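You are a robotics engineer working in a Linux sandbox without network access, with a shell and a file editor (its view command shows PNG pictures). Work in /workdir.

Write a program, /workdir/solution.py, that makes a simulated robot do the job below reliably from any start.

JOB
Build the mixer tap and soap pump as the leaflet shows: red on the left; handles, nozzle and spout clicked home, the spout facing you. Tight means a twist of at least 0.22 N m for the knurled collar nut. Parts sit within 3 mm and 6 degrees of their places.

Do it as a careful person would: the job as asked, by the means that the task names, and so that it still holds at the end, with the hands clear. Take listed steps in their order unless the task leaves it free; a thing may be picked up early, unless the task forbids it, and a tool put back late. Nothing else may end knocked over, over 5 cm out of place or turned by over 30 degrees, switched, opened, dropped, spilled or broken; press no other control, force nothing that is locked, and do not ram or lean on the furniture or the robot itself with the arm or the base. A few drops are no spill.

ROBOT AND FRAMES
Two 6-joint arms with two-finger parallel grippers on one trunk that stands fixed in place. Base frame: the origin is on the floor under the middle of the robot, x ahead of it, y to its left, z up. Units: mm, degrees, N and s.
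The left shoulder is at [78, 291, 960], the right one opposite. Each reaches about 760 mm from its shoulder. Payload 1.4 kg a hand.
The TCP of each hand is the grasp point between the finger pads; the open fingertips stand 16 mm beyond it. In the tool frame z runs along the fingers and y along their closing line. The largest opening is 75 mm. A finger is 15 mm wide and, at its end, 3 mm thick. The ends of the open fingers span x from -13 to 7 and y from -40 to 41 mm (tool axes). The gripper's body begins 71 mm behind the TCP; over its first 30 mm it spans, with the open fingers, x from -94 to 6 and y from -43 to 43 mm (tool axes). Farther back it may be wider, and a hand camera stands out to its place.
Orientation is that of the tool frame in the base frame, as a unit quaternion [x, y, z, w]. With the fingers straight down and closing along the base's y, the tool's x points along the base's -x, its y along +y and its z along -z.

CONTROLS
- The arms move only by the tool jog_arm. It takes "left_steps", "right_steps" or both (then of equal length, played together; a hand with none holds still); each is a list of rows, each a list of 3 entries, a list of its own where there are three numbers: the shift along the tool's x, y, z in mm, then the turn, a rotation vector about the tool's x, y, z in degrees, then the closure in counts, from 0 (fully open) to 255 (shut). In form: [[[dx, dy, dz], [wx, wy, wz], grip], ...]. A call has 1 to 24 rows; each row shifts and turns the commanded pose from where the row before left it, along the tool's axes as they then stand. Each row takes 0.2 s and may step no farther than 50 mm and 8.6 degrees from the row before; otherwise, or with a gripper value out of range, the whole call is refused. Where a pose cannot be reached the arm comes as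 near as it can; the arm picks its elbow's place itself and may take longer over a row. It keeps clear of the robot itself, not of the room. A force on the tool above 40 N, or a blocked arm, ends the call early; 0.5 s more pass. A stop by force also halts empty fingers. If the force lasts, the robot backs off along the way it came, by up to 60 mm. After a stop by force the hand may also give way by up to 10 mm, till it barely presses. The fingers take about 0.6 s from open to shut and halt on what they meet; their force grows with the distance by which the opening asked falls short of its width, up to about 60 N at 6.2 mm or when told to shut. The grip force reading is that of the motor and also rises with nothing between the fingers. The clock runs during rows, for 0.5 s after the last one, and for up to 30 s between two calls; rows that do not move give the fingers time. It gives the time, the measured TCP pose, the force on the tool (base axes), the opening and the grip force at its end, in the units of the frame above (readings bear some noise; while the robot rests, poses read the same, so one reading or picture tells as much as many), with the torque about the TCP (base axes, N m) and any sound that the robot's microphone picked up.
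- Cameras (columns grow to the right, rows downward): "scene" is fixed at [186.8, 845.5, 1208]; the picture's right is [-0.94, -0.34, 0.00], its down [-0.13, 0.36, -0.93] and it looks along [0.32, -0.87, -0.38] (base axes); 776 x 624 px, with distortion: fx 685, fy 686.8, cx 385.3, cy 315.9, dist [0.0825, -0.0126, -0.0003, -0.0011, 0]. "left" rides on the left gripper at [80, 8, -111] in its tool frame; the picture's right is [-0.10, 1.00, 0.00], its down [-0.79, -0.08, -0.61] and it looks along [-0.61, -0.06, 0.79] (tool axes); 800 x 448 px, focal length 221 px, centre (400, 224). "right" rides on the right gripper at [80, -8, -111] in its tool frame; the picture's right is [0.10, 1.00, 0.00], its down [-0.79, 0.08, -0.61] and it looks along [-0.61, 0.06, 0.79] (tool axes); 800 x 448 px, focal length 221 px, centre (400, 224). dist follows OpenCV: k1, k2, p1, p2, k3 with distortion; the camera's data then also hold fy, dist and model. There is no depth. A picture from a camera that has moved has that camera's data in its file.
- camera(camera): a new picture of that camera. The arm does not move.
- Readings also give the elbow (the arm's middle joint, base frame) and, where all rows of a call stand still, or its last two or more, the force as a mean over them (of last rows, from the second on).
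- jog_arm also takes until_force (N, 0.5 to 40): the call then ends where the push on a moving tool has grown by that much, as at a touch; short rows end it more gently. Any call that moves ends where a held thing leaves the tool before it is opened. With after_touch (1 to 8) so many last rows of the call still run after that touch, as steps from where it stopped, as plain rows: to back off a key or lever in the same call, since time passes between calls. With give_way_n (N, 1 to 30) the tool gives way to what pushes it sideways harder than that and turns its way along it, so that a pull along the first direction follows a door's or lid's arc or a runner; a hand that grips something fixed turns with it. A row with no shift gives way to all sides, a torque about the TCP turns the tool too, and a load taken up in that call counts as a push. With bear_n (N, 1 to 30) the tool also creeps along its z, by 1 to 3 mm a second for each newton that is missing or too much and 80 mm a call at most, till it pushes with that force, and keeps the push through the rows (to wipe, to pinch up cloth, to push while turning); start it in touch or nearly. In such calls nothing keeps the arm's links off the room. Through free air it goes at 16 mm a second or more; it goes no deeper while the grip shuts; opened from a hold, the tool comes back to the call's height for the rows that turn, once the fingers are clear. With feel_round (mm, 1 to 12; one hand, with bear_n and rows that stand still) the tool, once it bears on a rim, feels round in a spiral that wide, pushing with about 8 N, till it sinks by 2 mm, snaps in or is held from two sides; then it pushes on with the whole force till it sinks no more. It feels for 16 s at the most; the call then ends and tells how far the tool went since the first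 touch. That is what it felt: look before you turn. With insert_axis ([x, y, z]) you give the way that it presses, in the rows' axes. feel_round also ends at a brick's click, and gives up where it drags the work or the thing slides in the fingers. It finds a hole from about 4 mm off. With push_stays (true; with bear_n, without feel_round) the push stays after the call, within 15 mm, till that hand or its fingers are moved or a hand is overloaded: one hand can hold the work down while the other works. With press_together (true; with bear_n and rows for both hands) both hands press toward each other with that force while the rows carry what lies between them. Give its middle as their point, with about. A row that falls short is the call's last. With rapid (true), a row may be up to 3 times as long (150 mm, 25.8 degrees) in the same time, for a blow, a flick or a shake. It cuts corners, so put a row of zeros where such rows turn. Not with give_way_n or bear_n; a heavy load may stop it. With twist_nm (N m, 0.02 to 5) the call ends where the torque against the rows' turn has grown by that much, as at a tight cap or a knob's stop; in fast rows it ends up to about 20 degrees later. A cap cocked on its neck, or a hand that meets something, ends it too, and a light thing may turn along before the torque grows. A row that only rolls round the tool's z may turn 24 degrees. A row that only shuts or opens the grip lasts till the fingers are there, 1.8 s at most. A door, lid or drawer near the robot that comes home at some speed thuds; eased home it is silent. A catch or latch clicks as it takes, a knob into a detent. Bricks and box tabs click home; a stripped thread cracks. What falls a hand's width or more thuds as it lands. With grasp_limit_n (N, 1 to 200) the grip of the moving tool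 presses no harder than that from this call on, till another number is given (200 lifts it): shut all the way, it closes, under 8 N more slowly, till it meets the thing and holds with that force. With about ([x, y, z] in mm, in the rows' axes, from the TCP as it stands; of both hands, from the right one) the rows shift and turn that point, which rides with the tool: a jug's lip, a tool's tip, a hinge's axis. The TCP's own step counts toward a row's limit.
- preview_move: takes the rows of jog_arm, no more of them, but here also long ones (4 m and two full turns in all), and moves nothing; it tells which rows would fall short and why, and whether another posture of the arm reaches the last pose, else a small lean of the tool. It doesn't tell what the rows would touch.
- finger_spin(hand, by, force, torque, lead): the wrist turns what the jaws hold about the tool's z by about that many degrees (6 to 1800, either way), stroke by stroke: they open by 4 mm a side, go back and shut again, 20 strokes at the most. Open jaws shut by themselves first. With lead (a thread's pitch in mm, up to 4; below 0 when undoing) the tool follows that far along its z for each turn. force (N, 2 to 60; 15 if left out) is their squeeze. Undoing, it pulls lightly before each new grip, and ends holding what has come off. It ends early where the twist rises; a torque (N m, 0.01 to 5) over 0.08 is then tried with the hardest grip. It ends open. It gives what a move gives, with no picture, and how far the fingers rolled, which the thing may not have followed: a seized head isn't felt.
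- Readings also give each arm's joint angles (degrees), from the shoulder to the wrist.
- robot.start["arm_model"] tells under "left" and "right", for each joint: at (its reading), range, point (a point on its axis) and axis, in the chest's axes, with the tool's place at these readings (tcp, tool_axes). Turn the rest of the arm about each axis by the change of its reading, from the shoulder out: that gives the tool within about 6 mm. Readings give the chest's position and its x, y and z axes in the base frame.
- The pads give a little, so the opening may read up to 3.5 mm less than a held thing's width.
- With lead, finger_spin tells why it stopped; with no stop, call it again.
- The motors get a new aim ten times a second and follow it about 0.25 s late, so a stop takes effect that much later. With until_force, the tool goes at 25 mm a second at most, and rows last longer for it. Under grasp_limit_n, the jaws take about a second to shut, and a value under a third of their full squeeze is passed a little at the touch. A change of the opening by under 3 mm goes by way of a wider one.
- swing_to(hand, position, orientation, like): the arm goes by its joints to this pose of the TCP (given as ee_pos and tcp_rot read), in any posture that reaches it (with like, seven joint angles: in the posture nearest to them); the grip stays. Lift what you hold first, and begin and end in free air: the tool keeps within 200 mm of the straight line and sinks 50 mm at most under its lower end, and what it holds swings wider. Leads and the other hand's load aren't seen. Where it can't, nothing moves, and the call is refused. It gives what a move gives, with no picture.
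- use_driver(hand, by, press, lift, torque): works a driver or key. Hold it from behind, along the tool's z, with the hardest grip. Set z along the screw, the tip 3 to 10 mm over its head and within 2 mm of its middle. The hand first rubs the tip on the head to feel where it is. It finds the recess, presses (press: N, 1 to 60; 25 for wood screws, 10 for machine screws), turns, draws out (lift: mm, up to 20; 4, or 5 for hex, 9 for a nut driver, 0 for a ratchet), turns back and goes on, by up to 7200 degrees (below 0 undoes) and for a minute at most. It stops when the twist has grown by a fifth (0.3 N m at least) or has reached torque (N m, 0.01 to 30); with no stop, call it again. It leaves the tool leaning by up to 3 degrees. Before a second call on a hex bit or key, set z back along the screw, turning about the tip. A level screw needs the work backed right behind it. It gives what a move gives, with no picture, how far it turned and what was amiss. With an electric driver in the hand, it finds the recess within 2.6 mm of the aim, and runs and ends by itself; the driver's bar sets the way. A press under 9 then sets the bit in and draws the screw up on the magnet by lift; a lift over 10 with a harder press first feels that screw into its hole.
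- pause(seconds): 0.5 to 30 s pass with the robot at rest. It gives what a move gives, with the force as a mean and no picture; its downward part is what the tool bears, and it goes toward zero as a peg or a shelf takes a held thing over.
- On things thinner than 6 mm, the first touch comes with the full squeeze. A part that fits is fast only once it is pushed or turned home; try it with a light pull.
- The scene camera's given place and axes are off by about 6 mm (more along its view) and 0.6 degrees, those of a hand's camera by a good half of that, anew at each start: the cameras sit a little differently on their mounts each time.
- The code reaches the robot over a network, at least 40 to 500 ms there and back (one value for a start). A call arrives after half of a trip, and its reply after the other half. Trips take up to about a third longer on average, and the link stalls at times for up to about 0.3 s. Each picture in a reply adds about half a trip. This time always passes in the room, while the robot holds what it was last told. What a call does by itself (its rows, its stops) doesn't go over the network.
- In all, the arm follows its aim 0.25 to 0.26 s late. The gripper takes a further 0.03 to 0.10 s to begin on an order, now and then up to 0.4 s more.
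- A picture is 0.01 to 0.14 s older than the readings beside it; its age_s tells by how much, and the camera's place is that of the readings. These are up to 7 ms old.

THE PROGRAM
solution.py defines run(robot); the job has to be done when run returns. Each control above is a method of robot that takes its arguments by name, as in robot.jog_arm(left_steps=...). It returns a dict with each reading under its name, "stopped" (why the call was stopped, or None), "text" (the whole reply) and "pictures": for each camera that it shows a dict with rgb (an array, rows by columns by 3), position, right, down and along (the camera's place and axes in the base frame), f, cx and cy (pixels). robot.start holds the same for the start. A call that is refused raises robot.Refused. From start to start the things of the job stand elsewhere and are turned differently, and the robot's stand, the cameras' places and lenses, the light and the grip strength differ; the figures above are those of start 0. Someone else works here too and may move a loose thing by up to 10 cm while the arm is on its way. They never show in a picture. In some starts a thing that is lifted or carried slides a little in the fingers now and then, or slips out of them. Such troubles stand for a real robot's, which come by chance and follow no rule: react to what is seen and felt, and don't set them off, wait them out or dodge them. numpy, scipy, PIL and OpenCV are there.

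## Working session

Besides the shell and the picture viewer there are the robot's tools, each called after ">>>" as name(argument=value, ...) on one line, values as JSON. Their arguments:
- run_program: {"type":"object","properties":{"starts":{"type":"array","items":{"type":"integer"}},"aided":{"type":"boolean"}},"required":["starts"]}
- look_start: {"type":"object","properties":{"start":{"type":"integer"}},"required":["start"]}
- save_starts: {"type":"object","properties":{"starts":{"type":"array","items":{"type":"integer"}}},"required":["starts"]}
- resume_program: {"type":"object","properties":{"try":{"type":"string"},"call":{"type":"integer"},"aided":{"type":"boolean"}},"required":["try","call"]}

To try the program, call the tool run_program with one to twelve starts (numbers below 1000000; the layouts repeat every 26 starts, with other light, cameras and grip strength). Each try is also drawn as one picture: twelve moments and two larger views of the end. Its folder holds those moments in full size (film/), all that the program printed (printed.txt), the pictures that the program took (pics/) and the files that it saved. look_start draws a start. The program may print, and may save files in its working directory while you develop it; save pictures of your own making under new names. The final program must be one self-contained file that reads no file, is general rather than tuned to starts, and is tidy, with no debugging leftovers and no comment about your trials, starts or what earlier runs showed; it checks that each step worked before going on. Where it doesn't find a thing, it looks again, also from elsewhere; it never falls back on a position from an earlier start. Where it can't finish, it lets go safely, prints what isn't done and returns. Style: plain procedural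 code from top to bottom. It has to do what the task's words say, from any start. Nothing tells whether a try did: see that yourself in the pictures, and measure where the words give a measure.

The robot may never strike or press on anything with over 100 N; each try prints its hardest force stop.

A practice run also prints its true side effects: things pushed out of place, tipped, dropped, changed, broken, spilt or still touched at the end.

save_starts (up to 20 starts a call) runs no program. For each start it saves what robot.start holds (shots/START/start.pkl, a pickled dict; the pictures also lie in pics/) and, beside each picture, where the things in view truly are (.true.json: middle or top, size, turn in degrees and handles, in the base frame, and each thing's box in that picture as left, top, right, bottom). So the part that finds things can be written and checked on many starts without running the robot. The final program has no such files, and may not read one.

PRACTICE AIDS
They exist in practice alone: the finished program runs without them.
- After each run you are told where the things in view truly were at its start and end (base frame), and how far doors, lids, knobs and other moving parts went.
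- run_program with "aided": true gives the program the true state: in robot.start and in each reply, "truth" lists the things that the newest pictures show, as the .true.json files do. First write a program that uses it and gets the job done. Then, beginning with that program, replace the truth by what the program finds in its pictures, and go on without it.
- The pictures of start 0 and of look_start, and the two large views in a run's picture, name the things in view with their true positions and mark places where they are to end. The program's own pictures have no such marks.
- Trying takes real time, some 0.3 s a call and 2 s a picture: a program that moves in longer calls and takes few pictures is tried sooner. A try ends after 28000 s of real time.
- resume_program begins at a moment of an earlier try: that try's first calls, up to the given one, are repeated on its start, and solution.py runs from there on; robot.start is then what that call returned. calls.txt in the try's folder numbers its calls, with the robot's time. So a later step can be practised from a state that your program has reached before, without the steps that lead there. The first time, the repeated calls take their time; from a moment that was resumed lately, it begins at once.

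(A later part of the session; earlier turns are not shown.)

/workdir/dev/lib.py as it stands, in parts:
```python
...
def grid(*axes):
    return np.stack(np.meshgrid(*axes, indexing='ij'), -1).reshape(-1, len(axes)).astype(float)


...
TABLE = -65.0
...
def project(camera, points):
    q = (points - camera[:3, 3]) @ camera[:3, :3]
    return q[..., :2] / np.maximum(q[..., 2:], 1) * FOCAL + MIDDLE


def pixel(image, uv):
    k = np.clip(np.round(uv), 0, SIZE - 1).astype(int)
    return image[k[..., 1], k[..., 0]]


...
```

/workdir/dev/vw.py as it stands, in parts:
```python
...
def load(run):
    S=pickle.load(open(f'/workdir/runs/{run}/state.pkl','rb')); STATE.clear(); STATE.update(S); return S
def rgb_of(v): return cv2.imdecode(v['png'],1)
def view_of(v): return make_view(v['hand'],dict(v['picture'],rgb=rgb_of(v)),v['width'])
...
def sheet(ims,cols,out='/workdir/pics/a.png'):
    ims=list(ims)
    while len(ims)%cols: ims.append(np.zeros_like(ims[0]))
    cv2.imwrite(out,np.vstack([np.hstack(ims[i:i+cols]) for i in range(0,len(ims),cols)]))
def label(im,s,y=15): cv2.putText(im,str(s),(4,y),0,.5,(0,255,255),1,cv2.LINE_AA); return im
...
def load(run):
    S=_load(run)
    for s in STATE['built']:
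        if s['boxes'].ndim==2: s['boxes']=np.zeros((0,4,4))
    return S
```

View /workdir/runs/023_start10/film.png

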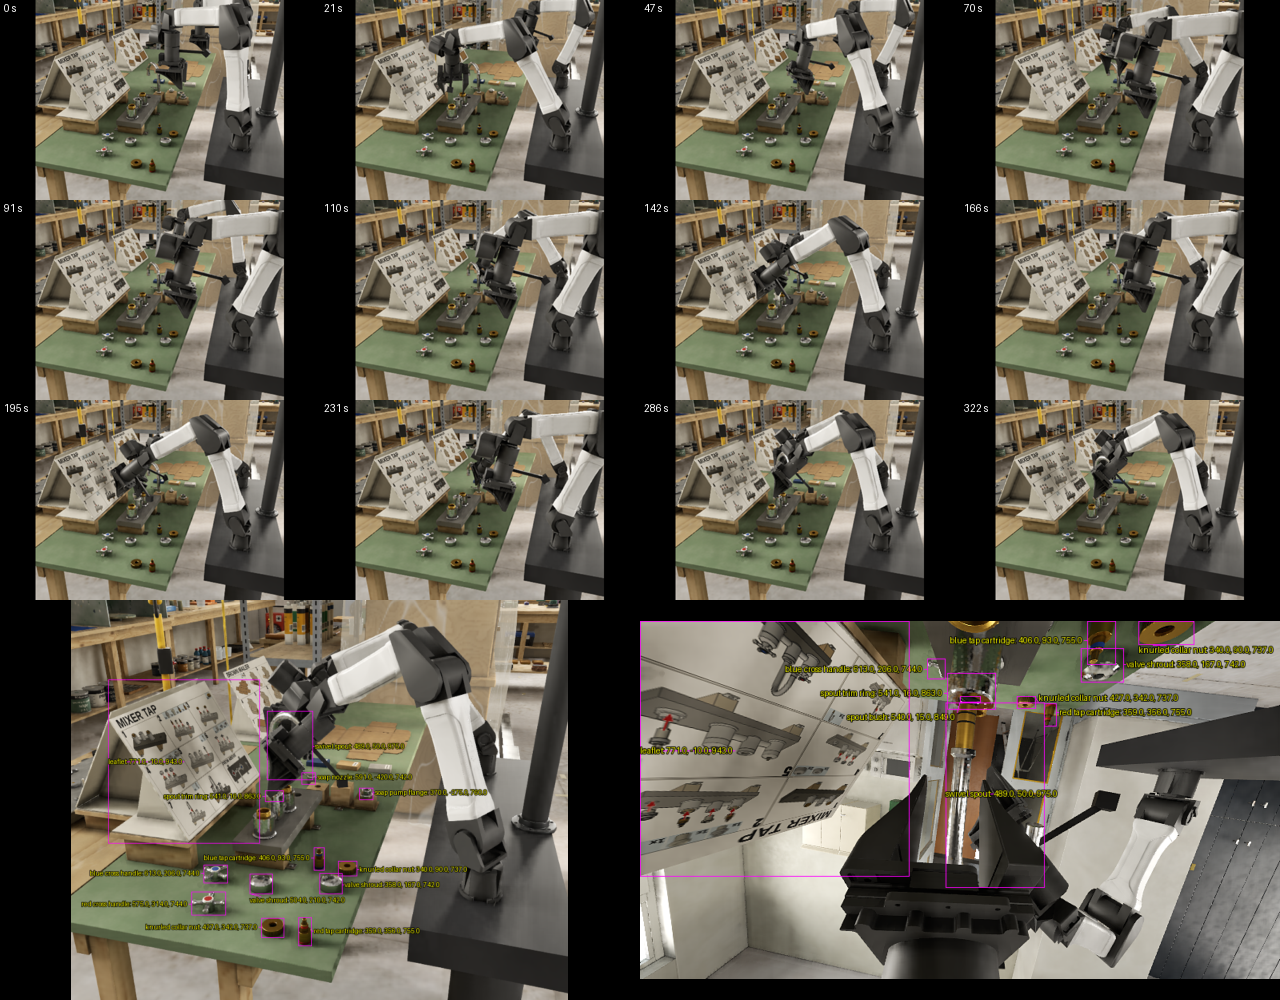

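```bash
cd /workdir/runs; for f in */log.txt; do n=$(grep -c "grasp_limit_n': 200" $f); s=$(grep -c "left the tool" $f); echo -n "$(dirname $f):$n/$s  "; done; echo; grep -B3 "left the tool" */log.txt | grep -v travel | cut -c1-250 | head -70
```

```text
008_start0:0/0  009_start0:4/1  010_start0:3/1  011_start0:0/0  012_start0:0/0  013_start0:0/0  014_start0:3/0  015_start0:1/0  016_start0:10/4  017_start1:1/0  017_start3:1/1  017_start9:1/0  018_start1:4/1  018_start9:4/0  019_start1:1/0  020_start1:6/3  021_start10:5/0  021_start11:5/0  021_start12:3/1  021_start13:5/1  021_start2:5/0  021_start4:5/0  021_start5:4/0  021_start6:1/0  021_start7:3/0  021_start8:3/1  022_start10:2/0  022_start2:12/0  022_start4:13/0  022_start6:13/0  022_start7:2/0  023_start10:4/0  023_start7:4/0  
009_start0/log.txt-  70 r 114.0 [-169.9 -291.9   -6.8] h-0 t11.9 lag [-1.9 -0.1 -1.1] F [-0.11, -0.22, 0.59] M [0.0, -0.01, 0.01] w 44.6 0.1   
009_start0/log.txt-  71 r 115.2 [-172.7 -292.1   -9.6] h-0 t11.9 lag [-0.5 -0.2 -0. ] F [0.5, -0.48, 0.42] M [-0.01, 0.02, -0.01] w 44.6 0.1   
009_start0/log.txt-loc [ 0.34 -0.07 -0.01  0.28 -0.09 -0.43] 0.5870285296457395
009_start0/log.txt:  73 r 117.9 [-173.4 -291.9   -6.8] h0 t12.0 lag [-0.3 -0.  -2.9] F [-0.48, -0.08, 4.23] M [-0.05, 0.04, 0.03] w 27.6 9.5 {'grasp_limit_n': 7} stopped in row 3 (right hand): the held thing left the tool; the commanded pose is now t
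--
010_start0/log.txt-  111 l 182.5 [-77.6 364.3 -18.5] h10 t34.6 lag [-0.1 -0.4  0.2] F [-0.02, 0.1, -0.01] M [0.02, -0.03, 0.02] w 13.4 7.3 {'grasp_limit_n': 7}  
010_start0/log.txt-  112 l 183.5 [-77.6 364.5 -18.5] h10 t34.6 lag [-0.1 -0.2  0.2] F [-0.07, -0.16, 0.01] M [0.0, 0.02, -0.03] w 12.6 21.4 {'grasp_limit_n': 25}  
010_start0/log.txt-  113 l 184.5 [-77.7 364.2 -18.5] h10 t34.6 lag [-0.  -0.6  0.2] F [-0.37, 0.11, -0.13] M [0.01, -0.01, 0.01] w 12.8 60.0 {'grasp_limit_n': 200}  
010_start0/log.txt:  114 l 186.4 [-76.8 365.2  15.7] h10 t34.5 lag [-0.3  0.3  1.5] F [-0.27, -0.48, -0.96] M [-0.01, -0.02, 0.0] w 0.0 13.7  stopped in row 6 (left hand): the held thing left the tool; the commanded pose is now the measured one stopp
--
016_start0/log.txt-  152 l 231.3 [-122.   187.3  -20. ] h-15 t35.2 lag [-2.3  0.5  0.9] F [-0.49, -0.33, 0.24] M [0.02, 0.02, 0.01] w 12.7 60.3 {'grasp_limit_n': 200}  
016_start0/log.txt-      TRUTH blue tap cartridge [-117.  186.  -40.] tilt 0 yaw -74.0 [-65. -14.]
016_start0/log.txt-  153 l 232.7 [-122.9  188.3   12.7] h-15 t35.0 lag [0.  1.2 2.1] F [0.6, -0.8, -0.8] M [0.0, -0.01, -0.01] w 12.6 60.2   
016_start0/log.txt:  154 l 234.8 [-122.2  187.5  118.2] h-15 t35.2 lag [-1.   0.6  2.2] F [0.3, -0.2, 0.2] M [-0.01, -0.02, 0.01] w 0.2 12.1  stopped in row 5 (left hand): the held thing left the tool; the commanded pose is now the measured one stopp
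016_start0/log.txt:   REL blue cartridge [  -5.81  -38.54 -171.21] 90 stopped in row 5 (left hand): the held thing left the tool; the commanded pose is now the measured one
--
016_start0/log.txt-  284 l 408.9 [-139.4  308.7   91.9] h-0 t34.9 lag [ 1.9 -0.3  1.3] F [0.4, 0.3, -1.4] M [-0.02, -0.01, -0.03] w 40.9 57.2   
016_start0/log.txt-  285 l 410.2 [-140.3  228.1   93.8] h-0 t35.0 lag [ 1.5 -0.9 -0.8] F [-1.7, 0.1, -1.2] M [0.01, 0.0, -0.05] w 40.9 57.1   
016_start0/log.txt-  286 l 411.6 [-140.2  308.2   94.6] h0 t35.0 lag [ 1.  -0.7 -1.4] F [0.5, 0.9, -0.9] M [0.02, 0.01, 0.02] w 40.9 57.5   
016_start0/log.txt:  287 l 413.6 [-139.6  309.4  -25.3] h0 t35.5 lag [ 0.4  0.5 -1.1] F [0.3, 0.7, -0.1] M [0.01, -0.01, -0.01] w 0.1 45.1  stopped in row 5 (left hand): the held thing left the tool; the commanded pose is now the measured one heard: 
016_start0/log.txt:   REL nut [ -8.43   0.57 -32.67] 0 stopped in row 5 (left hand): the held thing left the tool; the commanded pose is now the measured one
--
017_start3/log.txt-  40 r 90.9 [-173.8 -291.8   10.9] h10 t30.0 lag [ 0.1 -0.6 -0.3] F [-0.33, 0.29, 0.43] M [0.01, 0.01, -0.03] w 47.0 0.1   
017_start3/log.txt-   locate [ 0.04  0.07 -0.   -4.12  0.4  -1.17] 0.58
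017_start3/log.txt-  42 r 93.7 [-170.6 -290.4   -9.1] h10 t30.3 lag [-0.7  0.3  0. ] F [-0.19, -0.29, 0.54] M [-0.03, 0.02, -0.03] w 47.0 0.1   
017_start3/log.txt:  43 r 96.1 [-163.8 -290.2   -7.1] h10 t31.4 lag [-7.5 -0.5  1.7] F [0.17, -0.09, 0.57] M [-0.01, -0.03, -0.02] w 24.4 7.7 {'grasp_limit_n': 7} stopped in row 2 (right hand): the held thing left the tool; the commanded pose is now 
--
018_start1/log.txt-  112 l 231.8 [-195.   277.8    9.6] h-7 t30.0 lag [-1.2 -0.3 -0.4] F [0.21, 0.52, 0.46] M [-0.01, -0.01, 0.0] w 31.8 0.0   
018_start1/log.txt-   locate [-0.58 -0.37  1.64] 0.0 0.59
018_start1/log.txt-  114 l 234.9 [-195.4  277.9  -18.2] h-7 t29.9 lag [-1.8 -0.1  0.5] F [0.36, -0.21, 0.67] M [0.0, 0.02, 0.02] w 31.8 0.1   
018_start1/log.txt:  115 l 237.2 [-194.7  276.6  -18.1] h-7 t30.3 lag [-2.5 -1.4  0.9] F [0.02, 0.1, 0.2] M [-0.01, 0.01, -0.03] w 13.2 5.3 {'grasp_limit_n': 7} stopped in row 2 (left hand): the held thing left the tool; the commanded pose is now the
--
020_start1/log.txt-   twist 15 -0.01
020_start1/log.txt-      TRUTH knurled collar nut [ 0. 75. 59.] tilt 0 yaw -141.0 [52. 66.]
020_start1/log.txt-  232 l 631.5 [-8.6 74.8 77.6] h34 t30.1 lag [-2.   4.6 -4.6] F [-1.9, 1.7, 0.3] M [-0.05, -0.02, 0.01] w 55.2 0.0   
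020_start1/log.txt:  233 l 638.7 [ -5.7 107.8  72.4] h-84 t23.9 lag [ 23.3  -2.2 -13. ] F [-1.01, 6.09, 2.08] M [0.05, -0.01, 0.05] w 11.9 0.1 {'grasp_limit_n': 15} stopped in row 20 (left hand): the held thing left the tool; the commanded pose is no
--
020_start1/log.txt-   twist 15 0.14
020_start1/log.txt-      TRUTH knurled collar nut [ 0. 75. 59.] tilt 0 yaw -142.0 [52. 66.]
020_start1/log.txt-  240 l 674.5 [-4.8 68.2 75.5] h34 t29.3 lag [-0.2 -2.9 -3.2] F [-2.2, 2.5, 0.5] M [0.0, 0.01, -0.02] w 54.5 0.1   
020_start1/log.txt:  241 l 679.7 [-14.1 106.5  67.5] h-72 t23.1 lag [ 25.1 -10.4  -8.3] F [-2.5, 2.7, 0.8] M [0.05, -0.02, 0.03] w 17.3 0.1 {'grasp_limit_n': 15} stopped in row 18 (left hand): the held thing left the tool; the commanded pose is now t
--
020_start1/log.txt-  356 r 917.4 [   3.7 -460.7  -40.5] h-22 t29.7 lag [ 2.   2.5 -2.5] F [-0.3, 0.18, 0.46] M [-0.03, -0.02, 0.02] w 24.8 6.2 {'grasp_limit_n': 7}  
020_start1/log.txt-  357 r 918.7 [   3.7 -461.   -40.5] h-22 t29.9 lag [ 2.   2.2 -2.5] F [-0.6, 0.18, 1.29] M [-0.02, 0.0, 0.03] w 24.1 23.5 {'grasp_limit_n': 25}  
020_start1/log.txt-  358 r 920.0 [   3.7 -460.8  -40.7] h-22 t29.9 lag [ 2.2  2.4 -2.4] F [-0.47, 0.17, 0.58] M [-0.01, 0.06, 0.01] w 23.8 51.1 {'grasp_limit_n': 200}  
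020_start1/log.txt:  359 r 922.4 [   4.  -460.5   -6.2] h-22 t29.7 lag [ 2.3  2.8 -1.8] F [0.0, 0.3, -0.9] M [-0.01, -0.02, 0.03] w 0.1 39.7  stopped in row 4 (right hand): the held thing left the tool; the commanded pose is now the measured one stop
--
021_start12/log.txt-  130 r 242.0 [-186.9 -390.6  -19.5] h-27 t30.2 lag [-2.1 -1.5 -1.7] F [0.11, -0.05, 0.14] M [0.01, 0.03, -0.02] w 31.8 48.2 {'grasp_limit_n': 200}  
021_start12/log.txt-  131 r 243.6 [-187.6 -389.8   14.1] h-27 t30.2 lag [-0.5 -1.  -0.9] F [-0.2, -0.3, -1.1] M [0.0, 0.0, 0.0] w 31.8 49.0   
021_start12/log.txt:  132 r 246.6 [-120.2 -253.2  113.4] h-11 t30.4 lag [ 182.6 -195.6  -80.1] F [0.0, -0.7, -0.2] M [0.01, 0.01, 0.02] w 0.0 37.1  stopped in row 10 (right hand): the held thing left the tool; the commanded pose is now the measured o
--
021_start13/log.txt-  227 l 437.8 [ 53.2 103.4 170.5] h-70 t45.0 lag [-1.1  0.4 -0.1] F [-2.0, 0.36, -0.77] M [-0.02, -0.02, -0.02] w 55.4 0.0   
021_start13/log.txt-  229 l 441.6 [ 50.8 104.4 168.7] h-71 t44.7 lag [ 1.4 -1.4 -0.1] F [-0.24, 0.53, 0.3] M [0.02, -0.49, -0.07] w 23.7 8.0 {'grasp_limit_n': 10}  
021_start13/log.txt-      TRUTH swivel spout [ 27.  47. 142.] tilt 0 yaw 150.0 [ 34. 250.]
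021_start13/log.txt:  230 l 443.2 [ 23.4 114.1 172. ] h-52 t45.8 lag [-32.5  24.4  28.1] F [-1.8, 0.4, 0.0] M [0.05, -0.01, 0.04] w 11.1 0.1  stopped in row 4 (left hand): the held thing left the tool; the commanded pose is now the measured one stopp
--
021_start8/log.txt-  131 r 274.7 [ -22.2 -434.2   -7.7] h-18 t29.7 lag [3.3 1.6 0.7] F [-0.4, -0.2, -0.3] M [-0.05, -0.01, -0.01] w 24.0 54.4   
021_start8/log.txt-  132 r 281.6 [-155.3   -3.5  185.2] h90 t29.7 lag [-101.4    2.3 -174.5] F [-0.8, -0.8, -0.2] M [0.04, 0.0, 0.03] w 14.2 0.0   heard: thud
021_start8/log.txt:  133 r 282.7 [-155.    -3.2  184.7] h90 t29.8 lag [-101.4    2.  -173.9] F [-0.3, 0.0, -2.2] M [0.02, 0.01, 0.04] w 0.0 39.3  stopped in row 1 (right hand): the held thing left the tool; the commanded pose is now the measured one 
```

```bash
cd /workdir/dev; cat x8.py | head -60; cat vw.py; cat sim0.py; cat lay.py | head -30; grep -h -A60 "STEP spout" ../runs/021_start*/log.txt | grep -B9 -A2 "snap" | cut -c1-200 | head -30
```

```text
def twist(hand, axis):
    return STATE['reply'][hand + '_moment'][2] + np.cross(tool(hand)[:3, 3] - axis, push_of(hand))[2] / 1000


def arc(T, point, start, end, step=8.2):
    return [swung(T, point, a) for a in np.linspace(start, end, int(abs(end - start) / step) + 2)[1:]]


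def tighten(hand, nut, axis, top):
    height = 58
    go_home(OTHER[hand])
    middle = outward(hand, axis); span = 60
    at = lambda: heading_of(commanded(hand)[:3, 1]) - 90 - middle
    jog(hand, arc(commanded(hand), axis, 0, -span - at()), still=2)
    for stroke in range(15):
        T = pose((*axis[:2], height + 1)) @ grip_on(nut, middle, 30)
        jog(hand, [commanded(hand)] + arc(T, axis, at(), span), grip=closure(55), still=0)
        jog(hand, [], grip=255, still=1, grasp_limit_n=25)
        r = jog(hand, arc(T, axis, span, -span), twist_nm=0.12)
        say('   twist', stroke, round(twist(hand, axis), 2)); tell('nut')
        height = max(52, height - 0.5)
        if r['stopped'] and stroke > 8: break
    T = pose((*axis[:2], height + 1)) @ grip_on(nut, middle, 30)
    jog(hand, [commanded(hand)] + arc(T, axis, at(), 25), grip=closure(55), still=1)
    jog(hand, [], grip=255, still=2, grasp_limit_n=25); jog(hand, [], grip=255, still=2, grasp_limit_n=200); mark('seated')
    for i in range(22):
        r = jog(hand, [swung(commanded(hand), axis, -3)], still=2 * (i % 2)); say('   TWIST', i, round(twist(hand, axis), 2)); tell('nut')
        if twist(hand, axis) > top or 'crack' in r['text']: break
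    jog(hand, [], still=6); say('   TWIST rest', round(twist(hand, axis), 2))
    release(hand, nut, 45)


def press(hand, part, limit=30):
    for _ in range(9):
        move(hand, shifted(commanded(hand), -Z * 2.5), mm=1.5, still=2); tell(part['kind'])
        if push_of(hand)[2] > limit or 'click' in STATE['reply']['text']: break
    ease_off(hand); tell(part['kind'])
    move(hand, shifted(commanded(hand), Z * 3), still=2); say('   PULL'); tell(part['kind']); move(hand, shifted(commanded(hand), -Z * 3), still=2)


def swivel(part):
    hand, seat = 'left', part['pose']
    for h in SIDE: go_home(h)
    STATE['loose']['spout'] = part
    yaw = heading_of(seat[:3, 0]); best = None
    for side, tilt in grid(np.arange(-180, -119, 10), [35, 40, 45, 50, 55]):
        T = seat @ pose((110.8, 0, 136), aim(side, tilt)) @ pose((2, 0, -10))
        way = [T] + arc(T, seat[:3, 3], 0, 180 - yaw)
        n = next((i for i, T in enumerate(way) if not reachable(hand, T, 33)), len(way))
        if n and (best is None or n > len(best)): best = way[:n]; say('   swivel', side, tilt, n, len(way))
    back = lambda T: shifted(T, np.cross(T[:3, 1], Z) * -40)
    travel(hand, back(best[0]), grip=closure(55), width=55, still=2); sight_tap(look(hand))
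    move(hand, best[0], mm=12, still=2); look(hand)
    jog(hand, [], grip=255, still=2, grasp_limit_n=10); tell('spout')
    jog(hand, best[1:6], still=2); tell('spout'); jog(hand, best[6:], still=2); tell('spout')
    jog(hand, [], grip=closure(55), still=2); move(hand, back(commanded(hand)), mm=12, still=2); sight_tap(look(hand)); tell('spout')


from lib import *
def load(run):
    S=pickle.load(open(f'/workdir/runs/{run}/state.pkl','rb')); STATE.clear(); STATE.update(S); return S
def rgb_of(v): return cv2.imdecode(v['png'],1)
def view_of(v): return make_view(v['hand'],dict(v['picture'],rgb=rgb_of(v)),v['width'])
def virtual(rgb,cam,P,half,px=500,gam=.7):
    """upright virtual camera looking at P; half = half field in mm. returns image and projector"""
    e=cam[:3,3]; z=unit(P-e); x=unit(np.cross(z,Z)); y=np.cross(z,x); f=px/2/half*np.linalg.norm(P-e)
    g=(grid(np.arange(px),np.arange(px))-(px-1)/2)/f
    uv=project(cam,e+100*(z+g[:,1:]*x+g[:,:1]*y)).reshape(px,px,2).astype(np.float32)
    im=cv2.remap((255*(rgb/255.)**gam).astype(np.uint8),uv[...,0],uv[...,1],cv2.INTER_CUBIC)[...,::-1].copy()
    def pr(Q):
        q=(np.asarray(Q,float)-e)@np.c_[x,y,z]; return q[...,:2]/q[...,2:]*f+(px-1)/2
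    return im,pr
def dots(im,uv,c=(255,255,0),r=1):
    for u in uv: cv2.circle(im,tuple(np.round(u*16).astype(int)),int(16*r),c,-1,cv2.LINE_AA,4)
def sheet(ims,cols,out='/workdir/pics/a.png'):
    ims=list(ims)
    while len(ims)%cols: ims.append(np.zeros_like(ims[0]))
    cv2.imwrite(out,np.vstack([np.hstack(ims[i:i+cols]) for i in range(0,len(ims),cols)]))
def label(im,s,y=15): cv2.putText(im,str(s),(4,y),0,.5,(0,255,255),1,cv2.LINE_AA); return im
O=np.array([540,15,796.])
_load=load
def load(run):
    S=_load(run)
    for s in STATE['built']:
        if s['boxes'].ndim==2: s['boxes']=np.zeros((0,4,4))
    return S
from vw import *
from lay import layout
import xl
def fake(s):
    L=layout(s); xl.STATE=STATE
    r=pickle.load(open(f'/workdir/shots/{s}/start.pkl','rb'))
    set_up(type('R',(),dict(start=r))()); xl.from_truth(L)
    for h in SIDE: STATE[h]['foot']=shifted(STATE[h]['stand'],-xl.O)
import json,glob,numpy as np
def layout(s):
    out={}
    for f in glob.glob(f'/workdir/shots/{s}/pics/*.true.json'):
        for t in json.load(open(f))['things']:
            if 'centre' in t: out[t['name'],tuple(t['centre'])]=t
    return out
if __name__=='__main__':
    for s in range(26):
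        L=layout(s); oy=[t['centre'][1]+290 for t in L.values() if t['name']=='soap pump flange'][0]
        f=lambda n:[(int(t['centre'][0]-540),int(t['centre'][1]-oy),int((t['yaw']+45)%90-45)) for t in L.values() if t['name']==n]
        print(s,'blue',f('blue cross handle'),'red',f('red cross handle'),'shr',[x[:2] for x in f('valve shroud')],'noz',[(int(t['centre'][0]-540),int(t['centre'][1]-oy),int(t['yaw']-90)) for t in L.values() if t['name']=='soap nozzle'],len(L), sorted({k[0] for k in L if 'leaf' in k[0]}))
MARK spout 197
  198 r 367.3 [ -6.5  -6.3 178.9] h61 t47.7 lag [ 1.9 -4.2 -1.1] F [2.48, 0.85, -0.84] M [-0.09, 0.09, -0.08] w 17.6 50.3   
  199 r 369.1 [ -6.3  -6.1 175.8] h61 t47.9 lag [ 1.  -4.3 -1.5] F [2.49, 0.73, -1.25] M [-0.09, 0.1, -0.1] w 17.6 50.3   
  200 r 371.0 [ -5.8  -5.3 171.6] h61 t48.0 lag [-1.  -4.4 -1.9] F [1.16, 0.19, -1.04] M [-0.04, 0.1, -0.12] w 17.6 50.2   
  201 r 373.0 [ -5.4  -5.4 166.4] h61 t48.3 lag [-1.6 -4.8 -2.4] F [1.19, 0.02, 0.39] M [-0.05, 0.06, -0.11] w 17.6 50.1   
  202 r 375.2 [ -5.6  -5.1 160.7] h61 t48.2 lag [-2.  -4.4 -2.4] F [1.36, -0.97, 0.94] M [0.0, 0.13, -0.13] w 17.6 49.8   
  203 r 377.3 [ -5.5  -5.5 155.4] h61 t48.3 lag [-2.3 -4.7 -3.2] F [1.42, -0.2, 1.2] M [0.04, 0.15, -0.11] w 17.6 49.3   
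  204 r 379.4 [ -5.1  -5.4 148.6] h61 t48.2 lag [-1.8 -5.1 -2.5] F [1.28, -1.08, 1.98] M [-0.04, 0.19, -0.13] w 17.6 50.2   
  205 r 381.4 [ -5.6  -5.4 143.5] h61 t48.3 lag [-2.4 -4.6 -3.2] F [0.28, -1.57, 2.75] M [-0.01, 0.19, -0.14] w 17.6 50.3   
  206 r 383.4 [ -6.3  -6.1 139.1] h61 t48.1 lag [-3.  -4.2 -5. ] F [-3.42, -6.29, 6.43] M [0.31, -0.32, -0.13] w 17.6 49.6   heard: snap
   BASE 34.9
      TRUTH spout bush [ 0.  1. 53.] tilt 0 yaw -60.0 [36. 71.]
--
MARK spout 197
  198 r 382.4 [ -3.3  -9.5 182.5] h59 t46.1 lag [ 3.1 -1.  -2.1] F [0.44, 0.35, -1.45] M [-0.1, 0.05, 0.03] w 17.5 51.2   
  199 r 384.2 [ -3.4  -9.9 177.1] h59 t46.1 lag [ 4.4 -1.1 -1.5] F [1.71, 0.79, -1.55] M [-0.1, 0.04, 0.0] w 17.5 50.5   
  200 r 386.2 [ -3.2 -10.  171.5] h59 t46.1 lag [ 4.1 -1.3 -1.8] F [1.32, 0.23, -1.86] M [-0.11, 0.04, 0.02] w 17.5 50.8   
  201 r 388.2 [ -3.  -10.6 165.5] h59 t46.1 lag [ 4.5 -1.7 -2.1] F [-0.55, 0.08, -1.77] M [-0.08, 0.05, 0.0] w 17.5 51.4   
  202 r 390.3 [ -3.3 -10.  160.1] h59 t46.1 lag [ 3.7 -1.1 -2.2] F [0.81, 0.24, -1.71] M [-0.09, 0.06, 0.0] w 17.5 51.2   
  203 r 392.3 [ -2.6 -10.  155.6] h59 t46.3 lag [ 2.4 -1.8 -3. ] F [-0.63, 0.01, -1.63] M [-0.08, 0.07, -0.01] w 17.5 50.9   
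  204 r 394.3 [ -2.5 -10.3 149. ] h59 t46.3 lag [ 2.9 -2.1 -2.7] F [0.55, 0.49, -1.64] M [-0.09, 0.06, 0.01] w 17.5 50.4   
  205 r 396.2 [ -2.9  -9.5 143.8] h59 t46.4 lag [ 2.  -1.3 -2.9] F [0.57, 0.23, 0.21] M [-0.14, 0.13, 0.0] w 17.5 51.6   
  206 r 398.2 [ -4.   -9.7 141.4] h60 t46.5 lag [-0.3 -0.4 -5.8] F [-4.66, -3.48, 6.44] M [-0.16, -0.35, -0.06] w 17.5 51.1   heard: snap
   BASE 35.4
      TRUTH spout bush [ 1.  0. 53.] tilt 0 yaw -11.0 [36. 71.]
```

```bash
cd /workdir/dev; cat > q1.py <<'E'
import sys
from vw import *
S=load(sys.argv[1]); tag=sys.argv[2]
vs=[v for v in S['views'] if v['tag']==tag]
print([(v['call'],v['hand']) for v in vs])
sheet([label(rgb_of(v)[::-1,::-1,::-1].copy(),v['call']) for v in vs[:8]],2)
E
python3 q1.py 021_start5 survey
```

```text
[(21, 'left'), (23, 'left'), (25, 'left'), (27, 'left'), (47, 'right'), (49, 'right'), (51, 'right'), (53, 'right')]
```

View /workdir/pics/a.png

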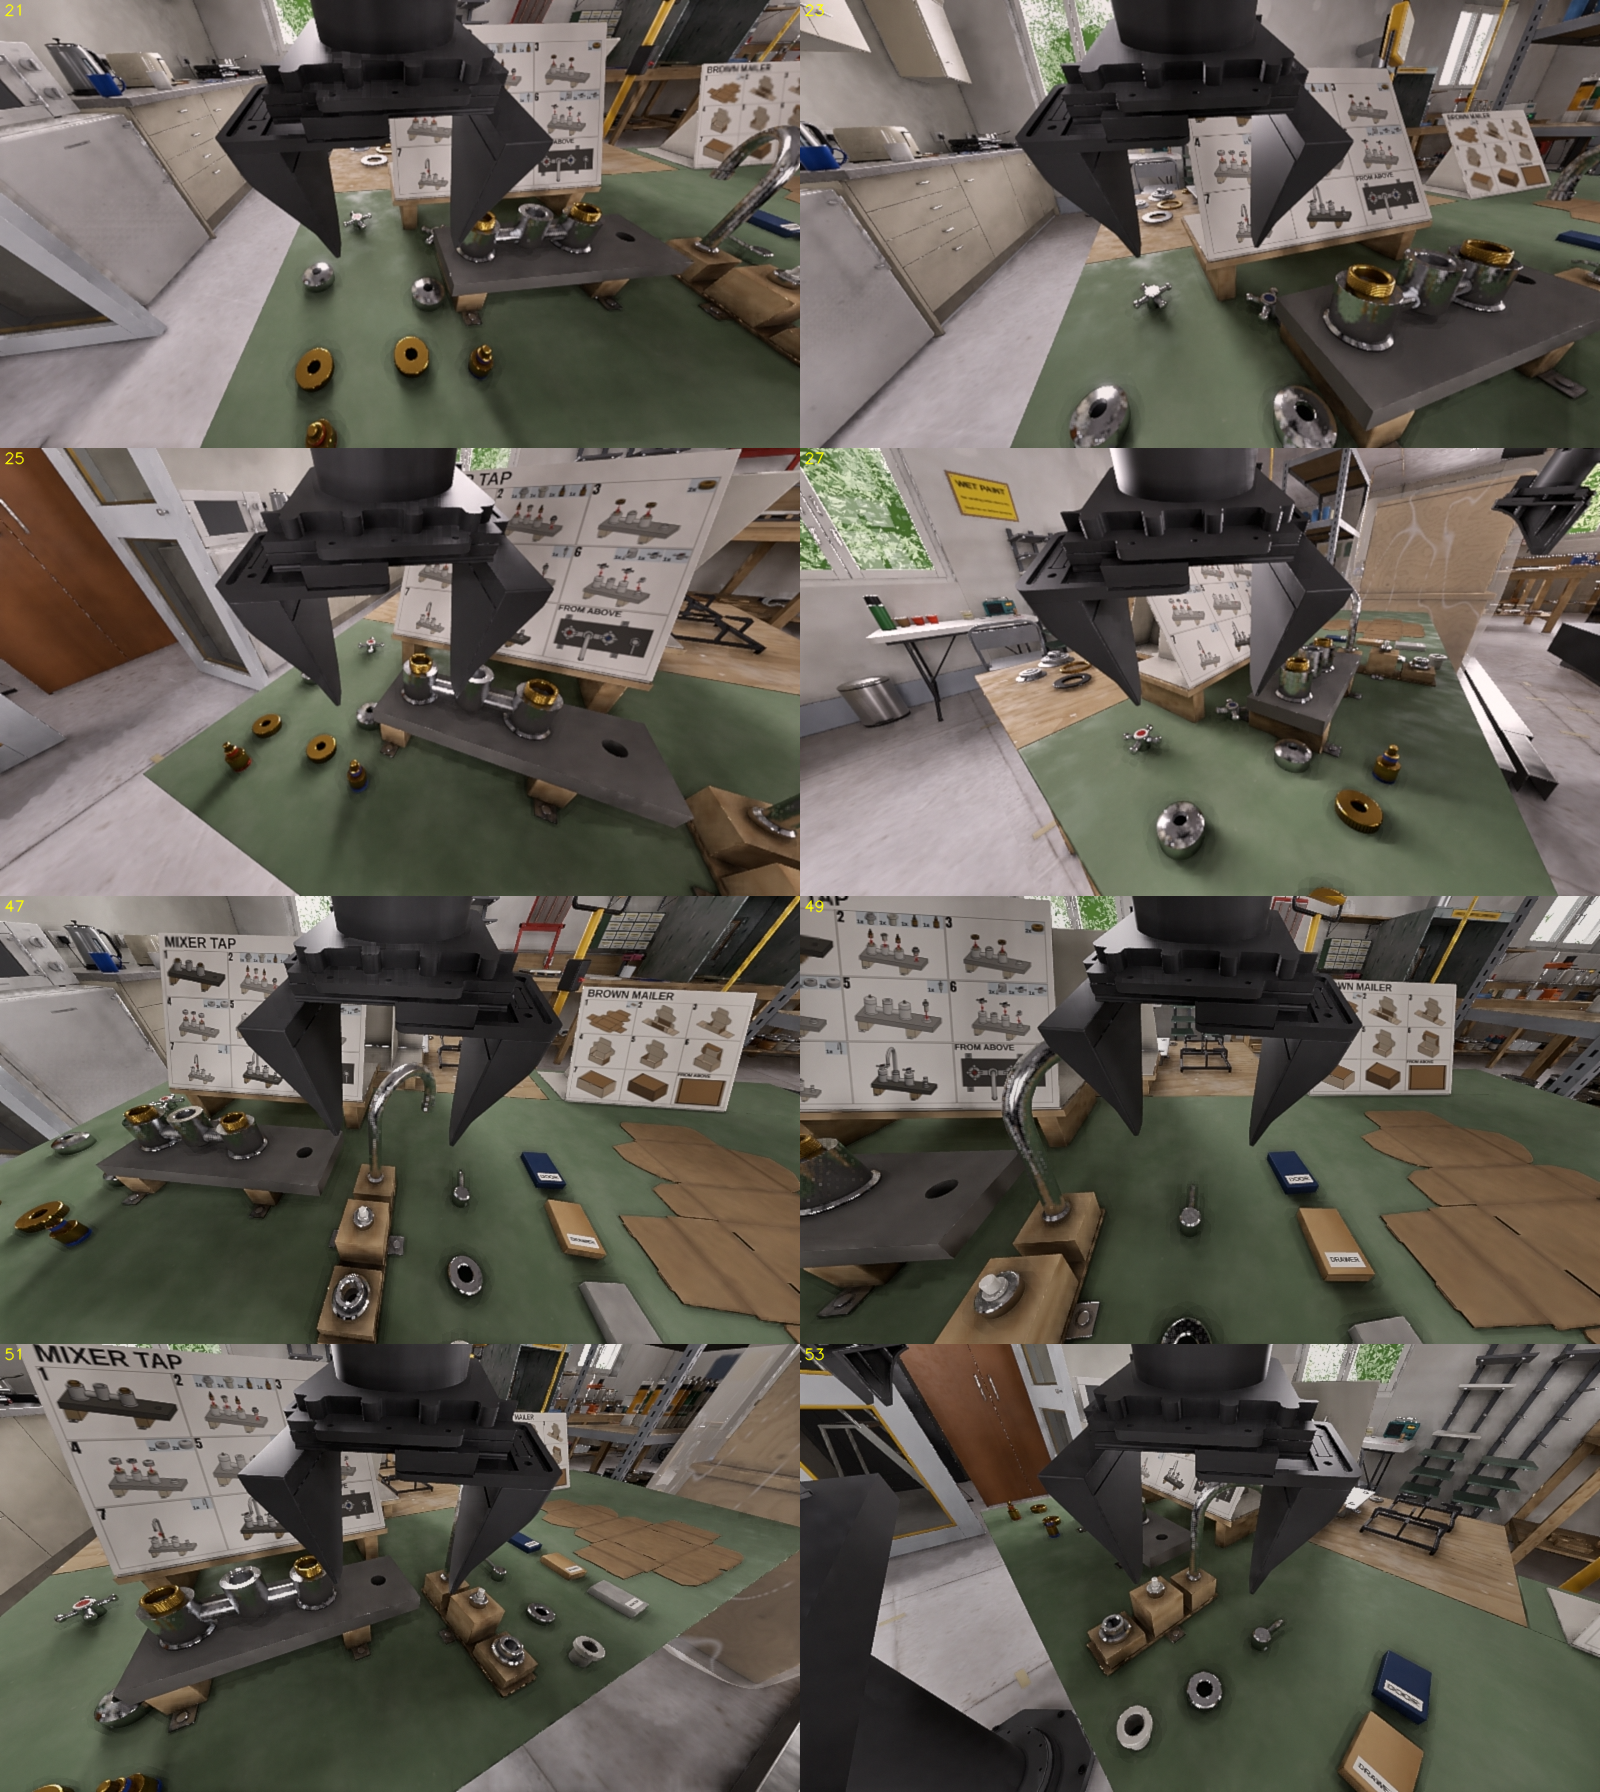

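```bash
cd /workdir/dev; ls ../runs | tr '\n' ' '; cat > q2.py <<'E'
import sys,glob
from vw import *
ims=[]
for run in ['021_start2','021_start6','021_start8','021_start11','021_start12','021_start13']:
    S=load(run)
    vs=[v for v in S['views'] if v['tag']=='survey']
    for v in (vs[0],vs[-1]):
        V=view_of(v); rgb=V['rgb']
        cells=grid(np.arange(-230,200,10),np.arange(-500,380,10),[TABLE]); uv=project(V['camera'],cells); ok=~pixel(V['mask'],uv)
        L=np.log(rgb+10); ch=np.dstack([L[...,0]-L[...,1],L[...,2]-L[...,1]])
        m=np.median(pixel(ch,uv[ok]),0); print(run,v['hand'],m,np.median(pixel(rgb,uv[ok]),0))
        d=np.linalg.norm(ch-m,axis=2)/np.linalg.norm(m)
        a=rgb_of(v)[::-1,::-1,::-1][170:,150:650]; b=(np.clip(d,0,1)*255).astype(np.uint8)[::-1,::-1][170:,150:650]
        ims+= [cv2.resize(a,None,fx=.8,fy=.8),cv2.resize(np.dstack([b]*3),None,fx=.8,fy=.8)]
sheet(ims,4)
E
python3 q2.py
```

```text
002_start1 004_start0 005_start0 005_start3 005_start9 006_start1 006_start25 006_start9 007_start0 007_start9 008_start0 009_start0 010_start0 011_start0 012_start0 013_start0 014_start0 015_start0 016_start0 017_start1 017_start3 017_start9 018_start1 018_start9 019_start1 020_start1 021_start10 021_start11 021_start12 021_start13 021_start2 021_start4 021_start5 021_start6 021_start7 021_start8 022_start10 022_start2 022_start4 022_start6 022_start7 023_start10 023_start7 021_start2 left [-0.21 -0.14] [57.22 67.4  60.63]
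021_start2 right [-0.19 -0.19] [63.78 75.92 63.  ]
021_start6 left [-0.05 -0.27] [68.43 67.02 52.34]
021_start6 right [-0.06 -0.29] [75.14 76.52 56.63]
021_start8 left [-0.08 -0.25] [80.11 82.5  64.36]
021_start8 right [-0.09 -0.28] [72.69 77.28 57.97]
021_start11 left [-0.07 -0.23] [67.69 67.5  53.55]
021_start11 right [-0.15 -0.22] [83.92 96.36 75.19]
021_start12 left [-0.06 -0.25] [72.07 72.57 56.77]
021_start12 right [-0.1  -0.27] [87.69 95.28 70.94]
021_start13 left [-0.12 -0.22] [91.29 96.34 80.51]
021_start13 right [-0.09 -0.25] [90.7  96.62 74.19]
```

View /workdir/pics/a.png

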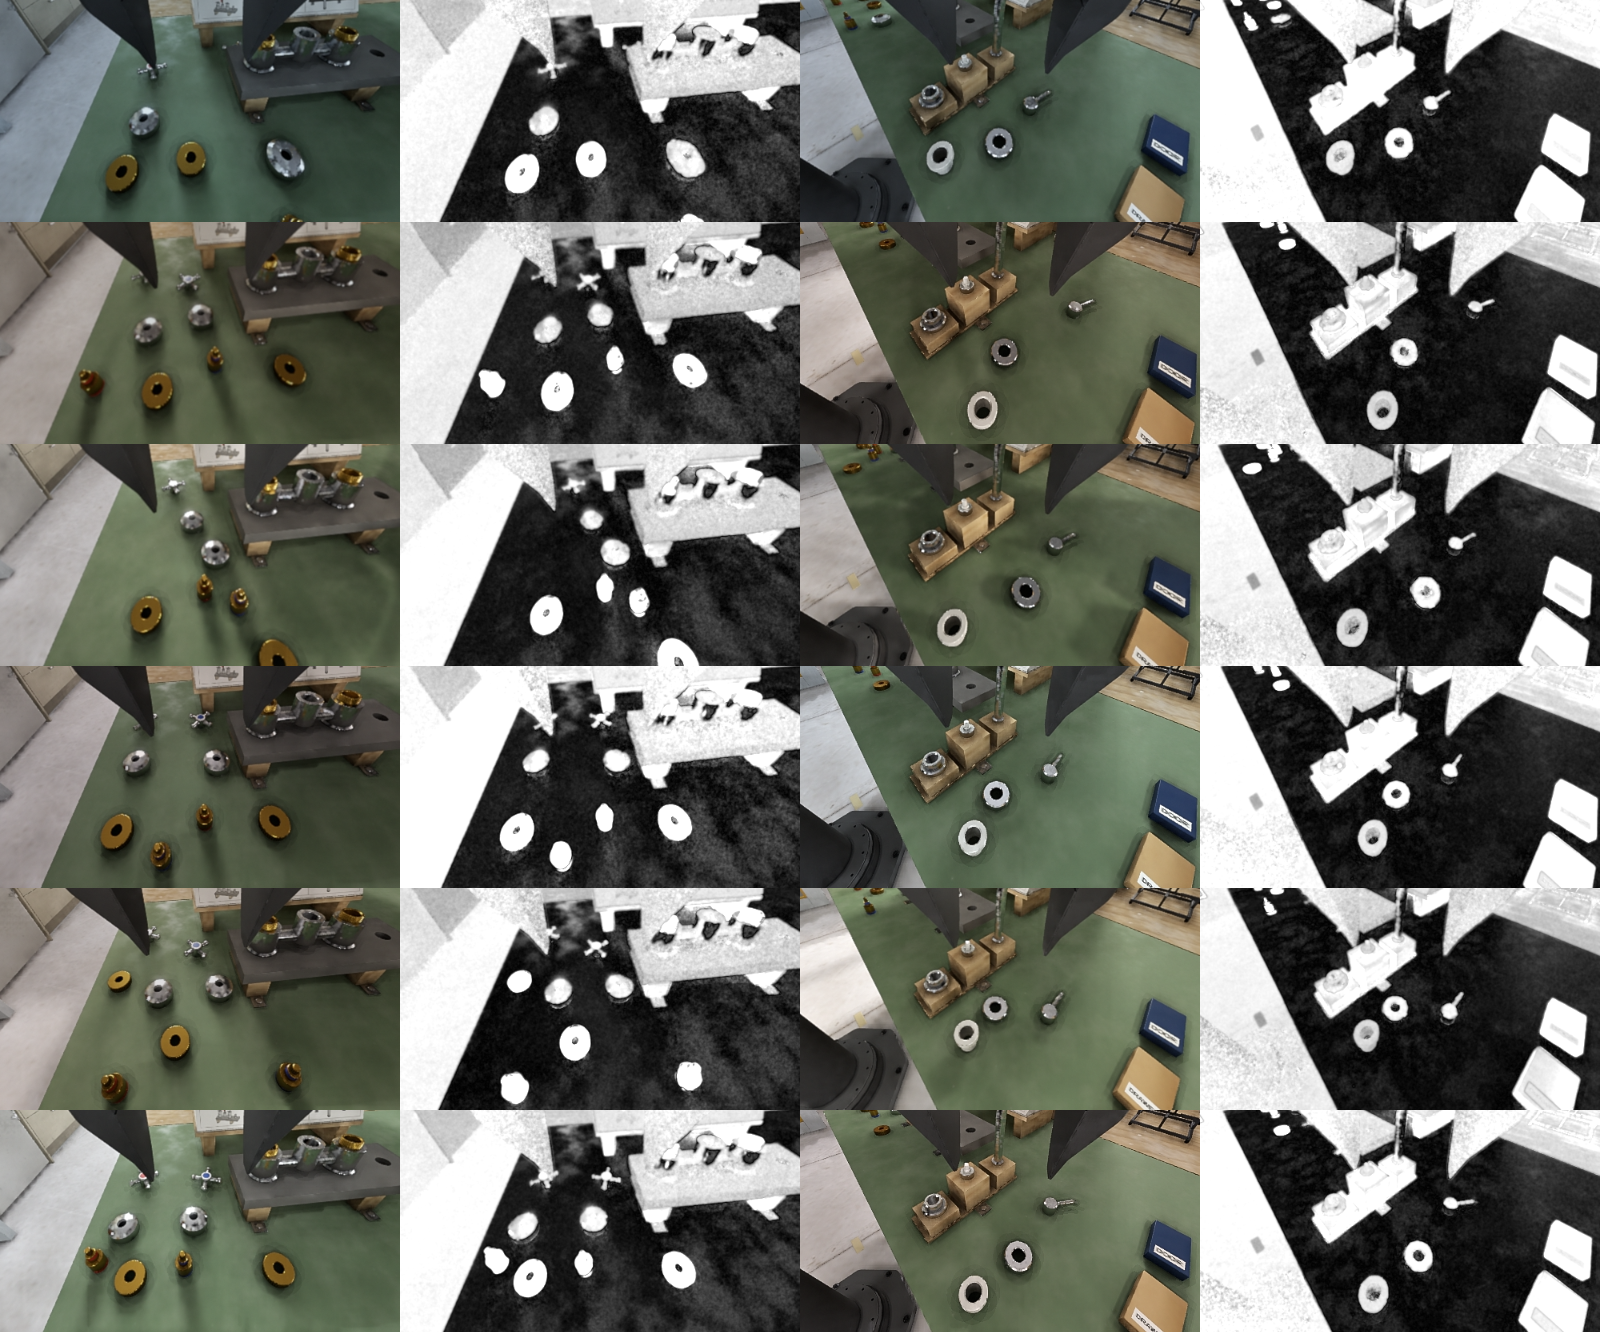

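```bash
cd /workdir/dev; sed -n 61,96p x8.py; for r in 021_start2 021_start4 021_start5; do echo $r; grep -E "   twist|TWIST" ../runs/$r/log.txt | awk '{printf "%s ", $NF}'; echo; grep -c "twist_nm.*stopped" ../runs/$r/log.txt;  grep  "twist_nm.*stopped" ../runs/$r/log.txt | cut -c1-260; done; grep -h "BASE" ../runs/021*/log.txt ../runs/022*/log.txt | tr '\n' ' '; grep -A14 "MARK red_handle" ../runs/021_start4/log.txt | grep -v TRUTH| cut -c1-200
```

```text
def run(robot):
    red = [t['centre'][:2] for t in robot.start['truth'] if t['name'] == 'red tap cartridge'][0]
    which = WHICH[tuple(red)]
    def valve(colour, y, top):
        step(colour + ' cartridge', (0, y), 36, 61.4)
        hand, part = step('nut', (0, y), 56, 87, let=False); ease_off(hand)
        if hand != ('left' if y > 0 else 'right'):
            release(hand, part, 45); go_home(hand); hand = OTHER[hand]
            T = pose((0, y, 59)) @ grip_on(part, outward(hand, (0, y)) - 59, 30)
            travel(hand, shifted(T, Z * 45), grip=closure(58), still=1); move(hand, T, mm=12, still=1)
        tighten(hand, part, np.array([0, y, 60.]), top)
        STATE['built'].append(placed(NUT, pose((0, y, 52))))
        step('shroud', (0, y), 50, 87)
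        hand, part = step(colour + ' handle', (0, y), 72, 87, let=False); press(hand, part); release(hand, part); look(hand); look(OTHER[hand]); tell('handle')
    def soap():
        step('flange', (0, -170), -22.6, 0); step('pump', (0, -170), -30.6, 21.4)
        hand, part = step('nozzle', (0, -170), 30, 48.4, yaw=180, let=False); press(hand, part); release(hand, part); look(hand); look(OTHER[hand]); tell('nozzle')
    def spout():
        step('bush', (0, 0), 36.2, 62.2); step('ring', (0, 0), 62.2, 71.2)
        hand, part = step('spout', (0, 0), 28, 75.3, let=False); press(hand, part)
        jog(hand, [], grip=closure(40), still=3); move(hand, shifted(commanded(hand), np.cross(tool(hand)[:3, 1], Z) * -40), mm=12, still=2); look(hand); look(OTHER[hand]); tell('spout')
        mark('spout_in'); swivel(part)
    try:
        start_aided(robot)
        if which == 0: valve('red', 75, 0.6)
        if which == 1: valve('blue', -75, 2.5)
        if which == 2: soap()
        if which == 3:
            step('flange', (0, -170), -22.6, 0); step('pump', (0, -170), -30.6, 21.4); spout()
    except Unfinished as error:
        print(error); say('FAILED', error)
        for h in SIDE: look(h)
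    finally:
        dump()

WHICH = {(323.0, 335.0): 0, (343.0, 328.0): 0, (359.0, 297.0): 1, (422.0, 376.0): 1, (417.0, 112.0): 1, (396.0, 209.0): 2, (427.0, 213.0): 2, (359.0, 356.0): 3, (372.0, 226.0): 3, (436.0, 374.0): 3}
021_start2
0.03 0.05 0.07 0.1 0.08 0.05 0.07 0.11 0.06 0.06 0.08 -0.16 0.12 0.23 0.36 0.46 0.65 0.5 
1
  152 l 364.3 [-4.4 77.6 72.7] h-26 t29.7 lag [-3.3 -4.4  1.6] F [0.3, 0.8, 3.3] M [-0.16, -0.06, -0.16] w 40.3 26.0 {'twist_nm': 0.12} stopped in row 10 (left hand): the torque grew by the amount asked; the commanded pose is now the measured one stopped in ro
021_start4
0.04 -0.05 0.1 0.08 0.08 0.06 0.05 0.11 0.06 0.04 0.05 -0.17 0.26 0.41 0.58 0.68 0.57 
1
  159 l 369.0 [-4.8 79.3 73.6] h-58 t28.6 lag [-1.5 -5.8  2.8] F [2.2, -0.6, 2.8] M [0.0, 0.02, -0.16] w 40.2 22.2 {'twist_nm': 0.12} stopped in row 13 (left hand): the torque grew by the amount asked; the commanded pose is now the measured one stopped in row 
021_start5
0.05 0.04 0.0 0.1 0.11 0.02 0.03 0.03 0.09 0.04 0.01 0.1 -0.06 0.21 0.24 0.47 0.44 0.46 0.28 0.08 0.26 0.52 0.57 0.77 0.78 0.96 0.97 1.02 0.8 0.78 0.55 0.41 0.17 0.11 0.45 0.38 
1
  155 r 346.8 [ -2.3 -79.9  74.7] h70 t30.0 lag [-6.7 -7.9  2.3] F [-2.3, -0.4, -2.4] M [0.07, -0.02, -0.05] w 40.3 23.6 {'twist_nm': 0.12} stopped in row 4 (right hand): the torque grew by the amount asked; the commanded pose is now the measured one stopped i
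   BASE -22.2    BASE -30.5    BASE 58.2    BASE 62.0    BASE 34.9    BASE 38.4    BASE 57.4    BASE -22.0    BASE -30.1    BASE -21.9    BASE -30.0    BASE 36.6    BASE 62.2    BASE 35.4    BASE 38.7    BASE 56.9    BASE 50.4    BASE 74.7    BASE 38.0    BASE 57.4    BASE 50.4    BASE 75.0    BASE 38.2    BASE 56.8    BASE 50.3    BASE -22.0    BASE -30.2    BASE -22.5    BASE -30.1    BASE -21.8    BASE -21.9 MARK red_handle 232
  233 l 507.3 [ -5.8  74.4 112.1] h-1 t34.0 lag [-0.2  2.  -0.7] F [0.2, 0.11, -0.37] M [0.01, 0.01, 0.01] w 64.9 53.8   
  234 l 509.4 [ -5.5  75.7 108.2] h-1 t34.2 lag [-0.5  3.4 -0.6] F [0.05, -0.07, -0.59] M [0.05, -0.05, -0.02] w 64.9 53.8   
  235 l 511.5 [ -5.4  75.2 102.9] h-1 t34.2 lag [-1.   2.8 -1.1] F [-1.54, 0.65, 0.04] M [-0.02, -0.02, 0.03] w 64.9 53.6   
  236 l 513.6 [ -5.5  76.  101.1] h-2 t34.3 lag [-2.6  3.5 -3.7] F [-1.55, -0.14, 6.35] M [0.01, 0.07, 0.01] w 64.9 53.8   heard: snap
   BASE 75.0
  237 l 515.5 [ -5.7  75.8 100.5] h-1 t34.4 lag [-3.5  3.2 -5.3] F [-3.43, 0.71, 10.69] M [-0.02, 0.02, 0.02] w 64.9 54.2   
  238 l 517.4 [-5.1 77.  99.7] h-1 t34.6 lag [-5.   4.4 -6.5] F [-4.87, 0.93, 13.43] M [-0.01, -0.01, 0.08] w 64.9 53.8   
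  239 l 519.2 [-5.2 76.8 99.4] h-1 t34.6 lag [-6.1  4.1 -8.3] F [-5.05, 1.39, 14.18] M [-0.05, 0.01, 0.03] w 64.9 53.7   
  240 l 521.1 [-5.2 76.6 98.5] h-1 t34.6 lag [-7.   3.8 -9.6] F [-8.74, 3.38, 16.32] M [-0.23, -0.09, 0.02] w 64.9 54.0   
```

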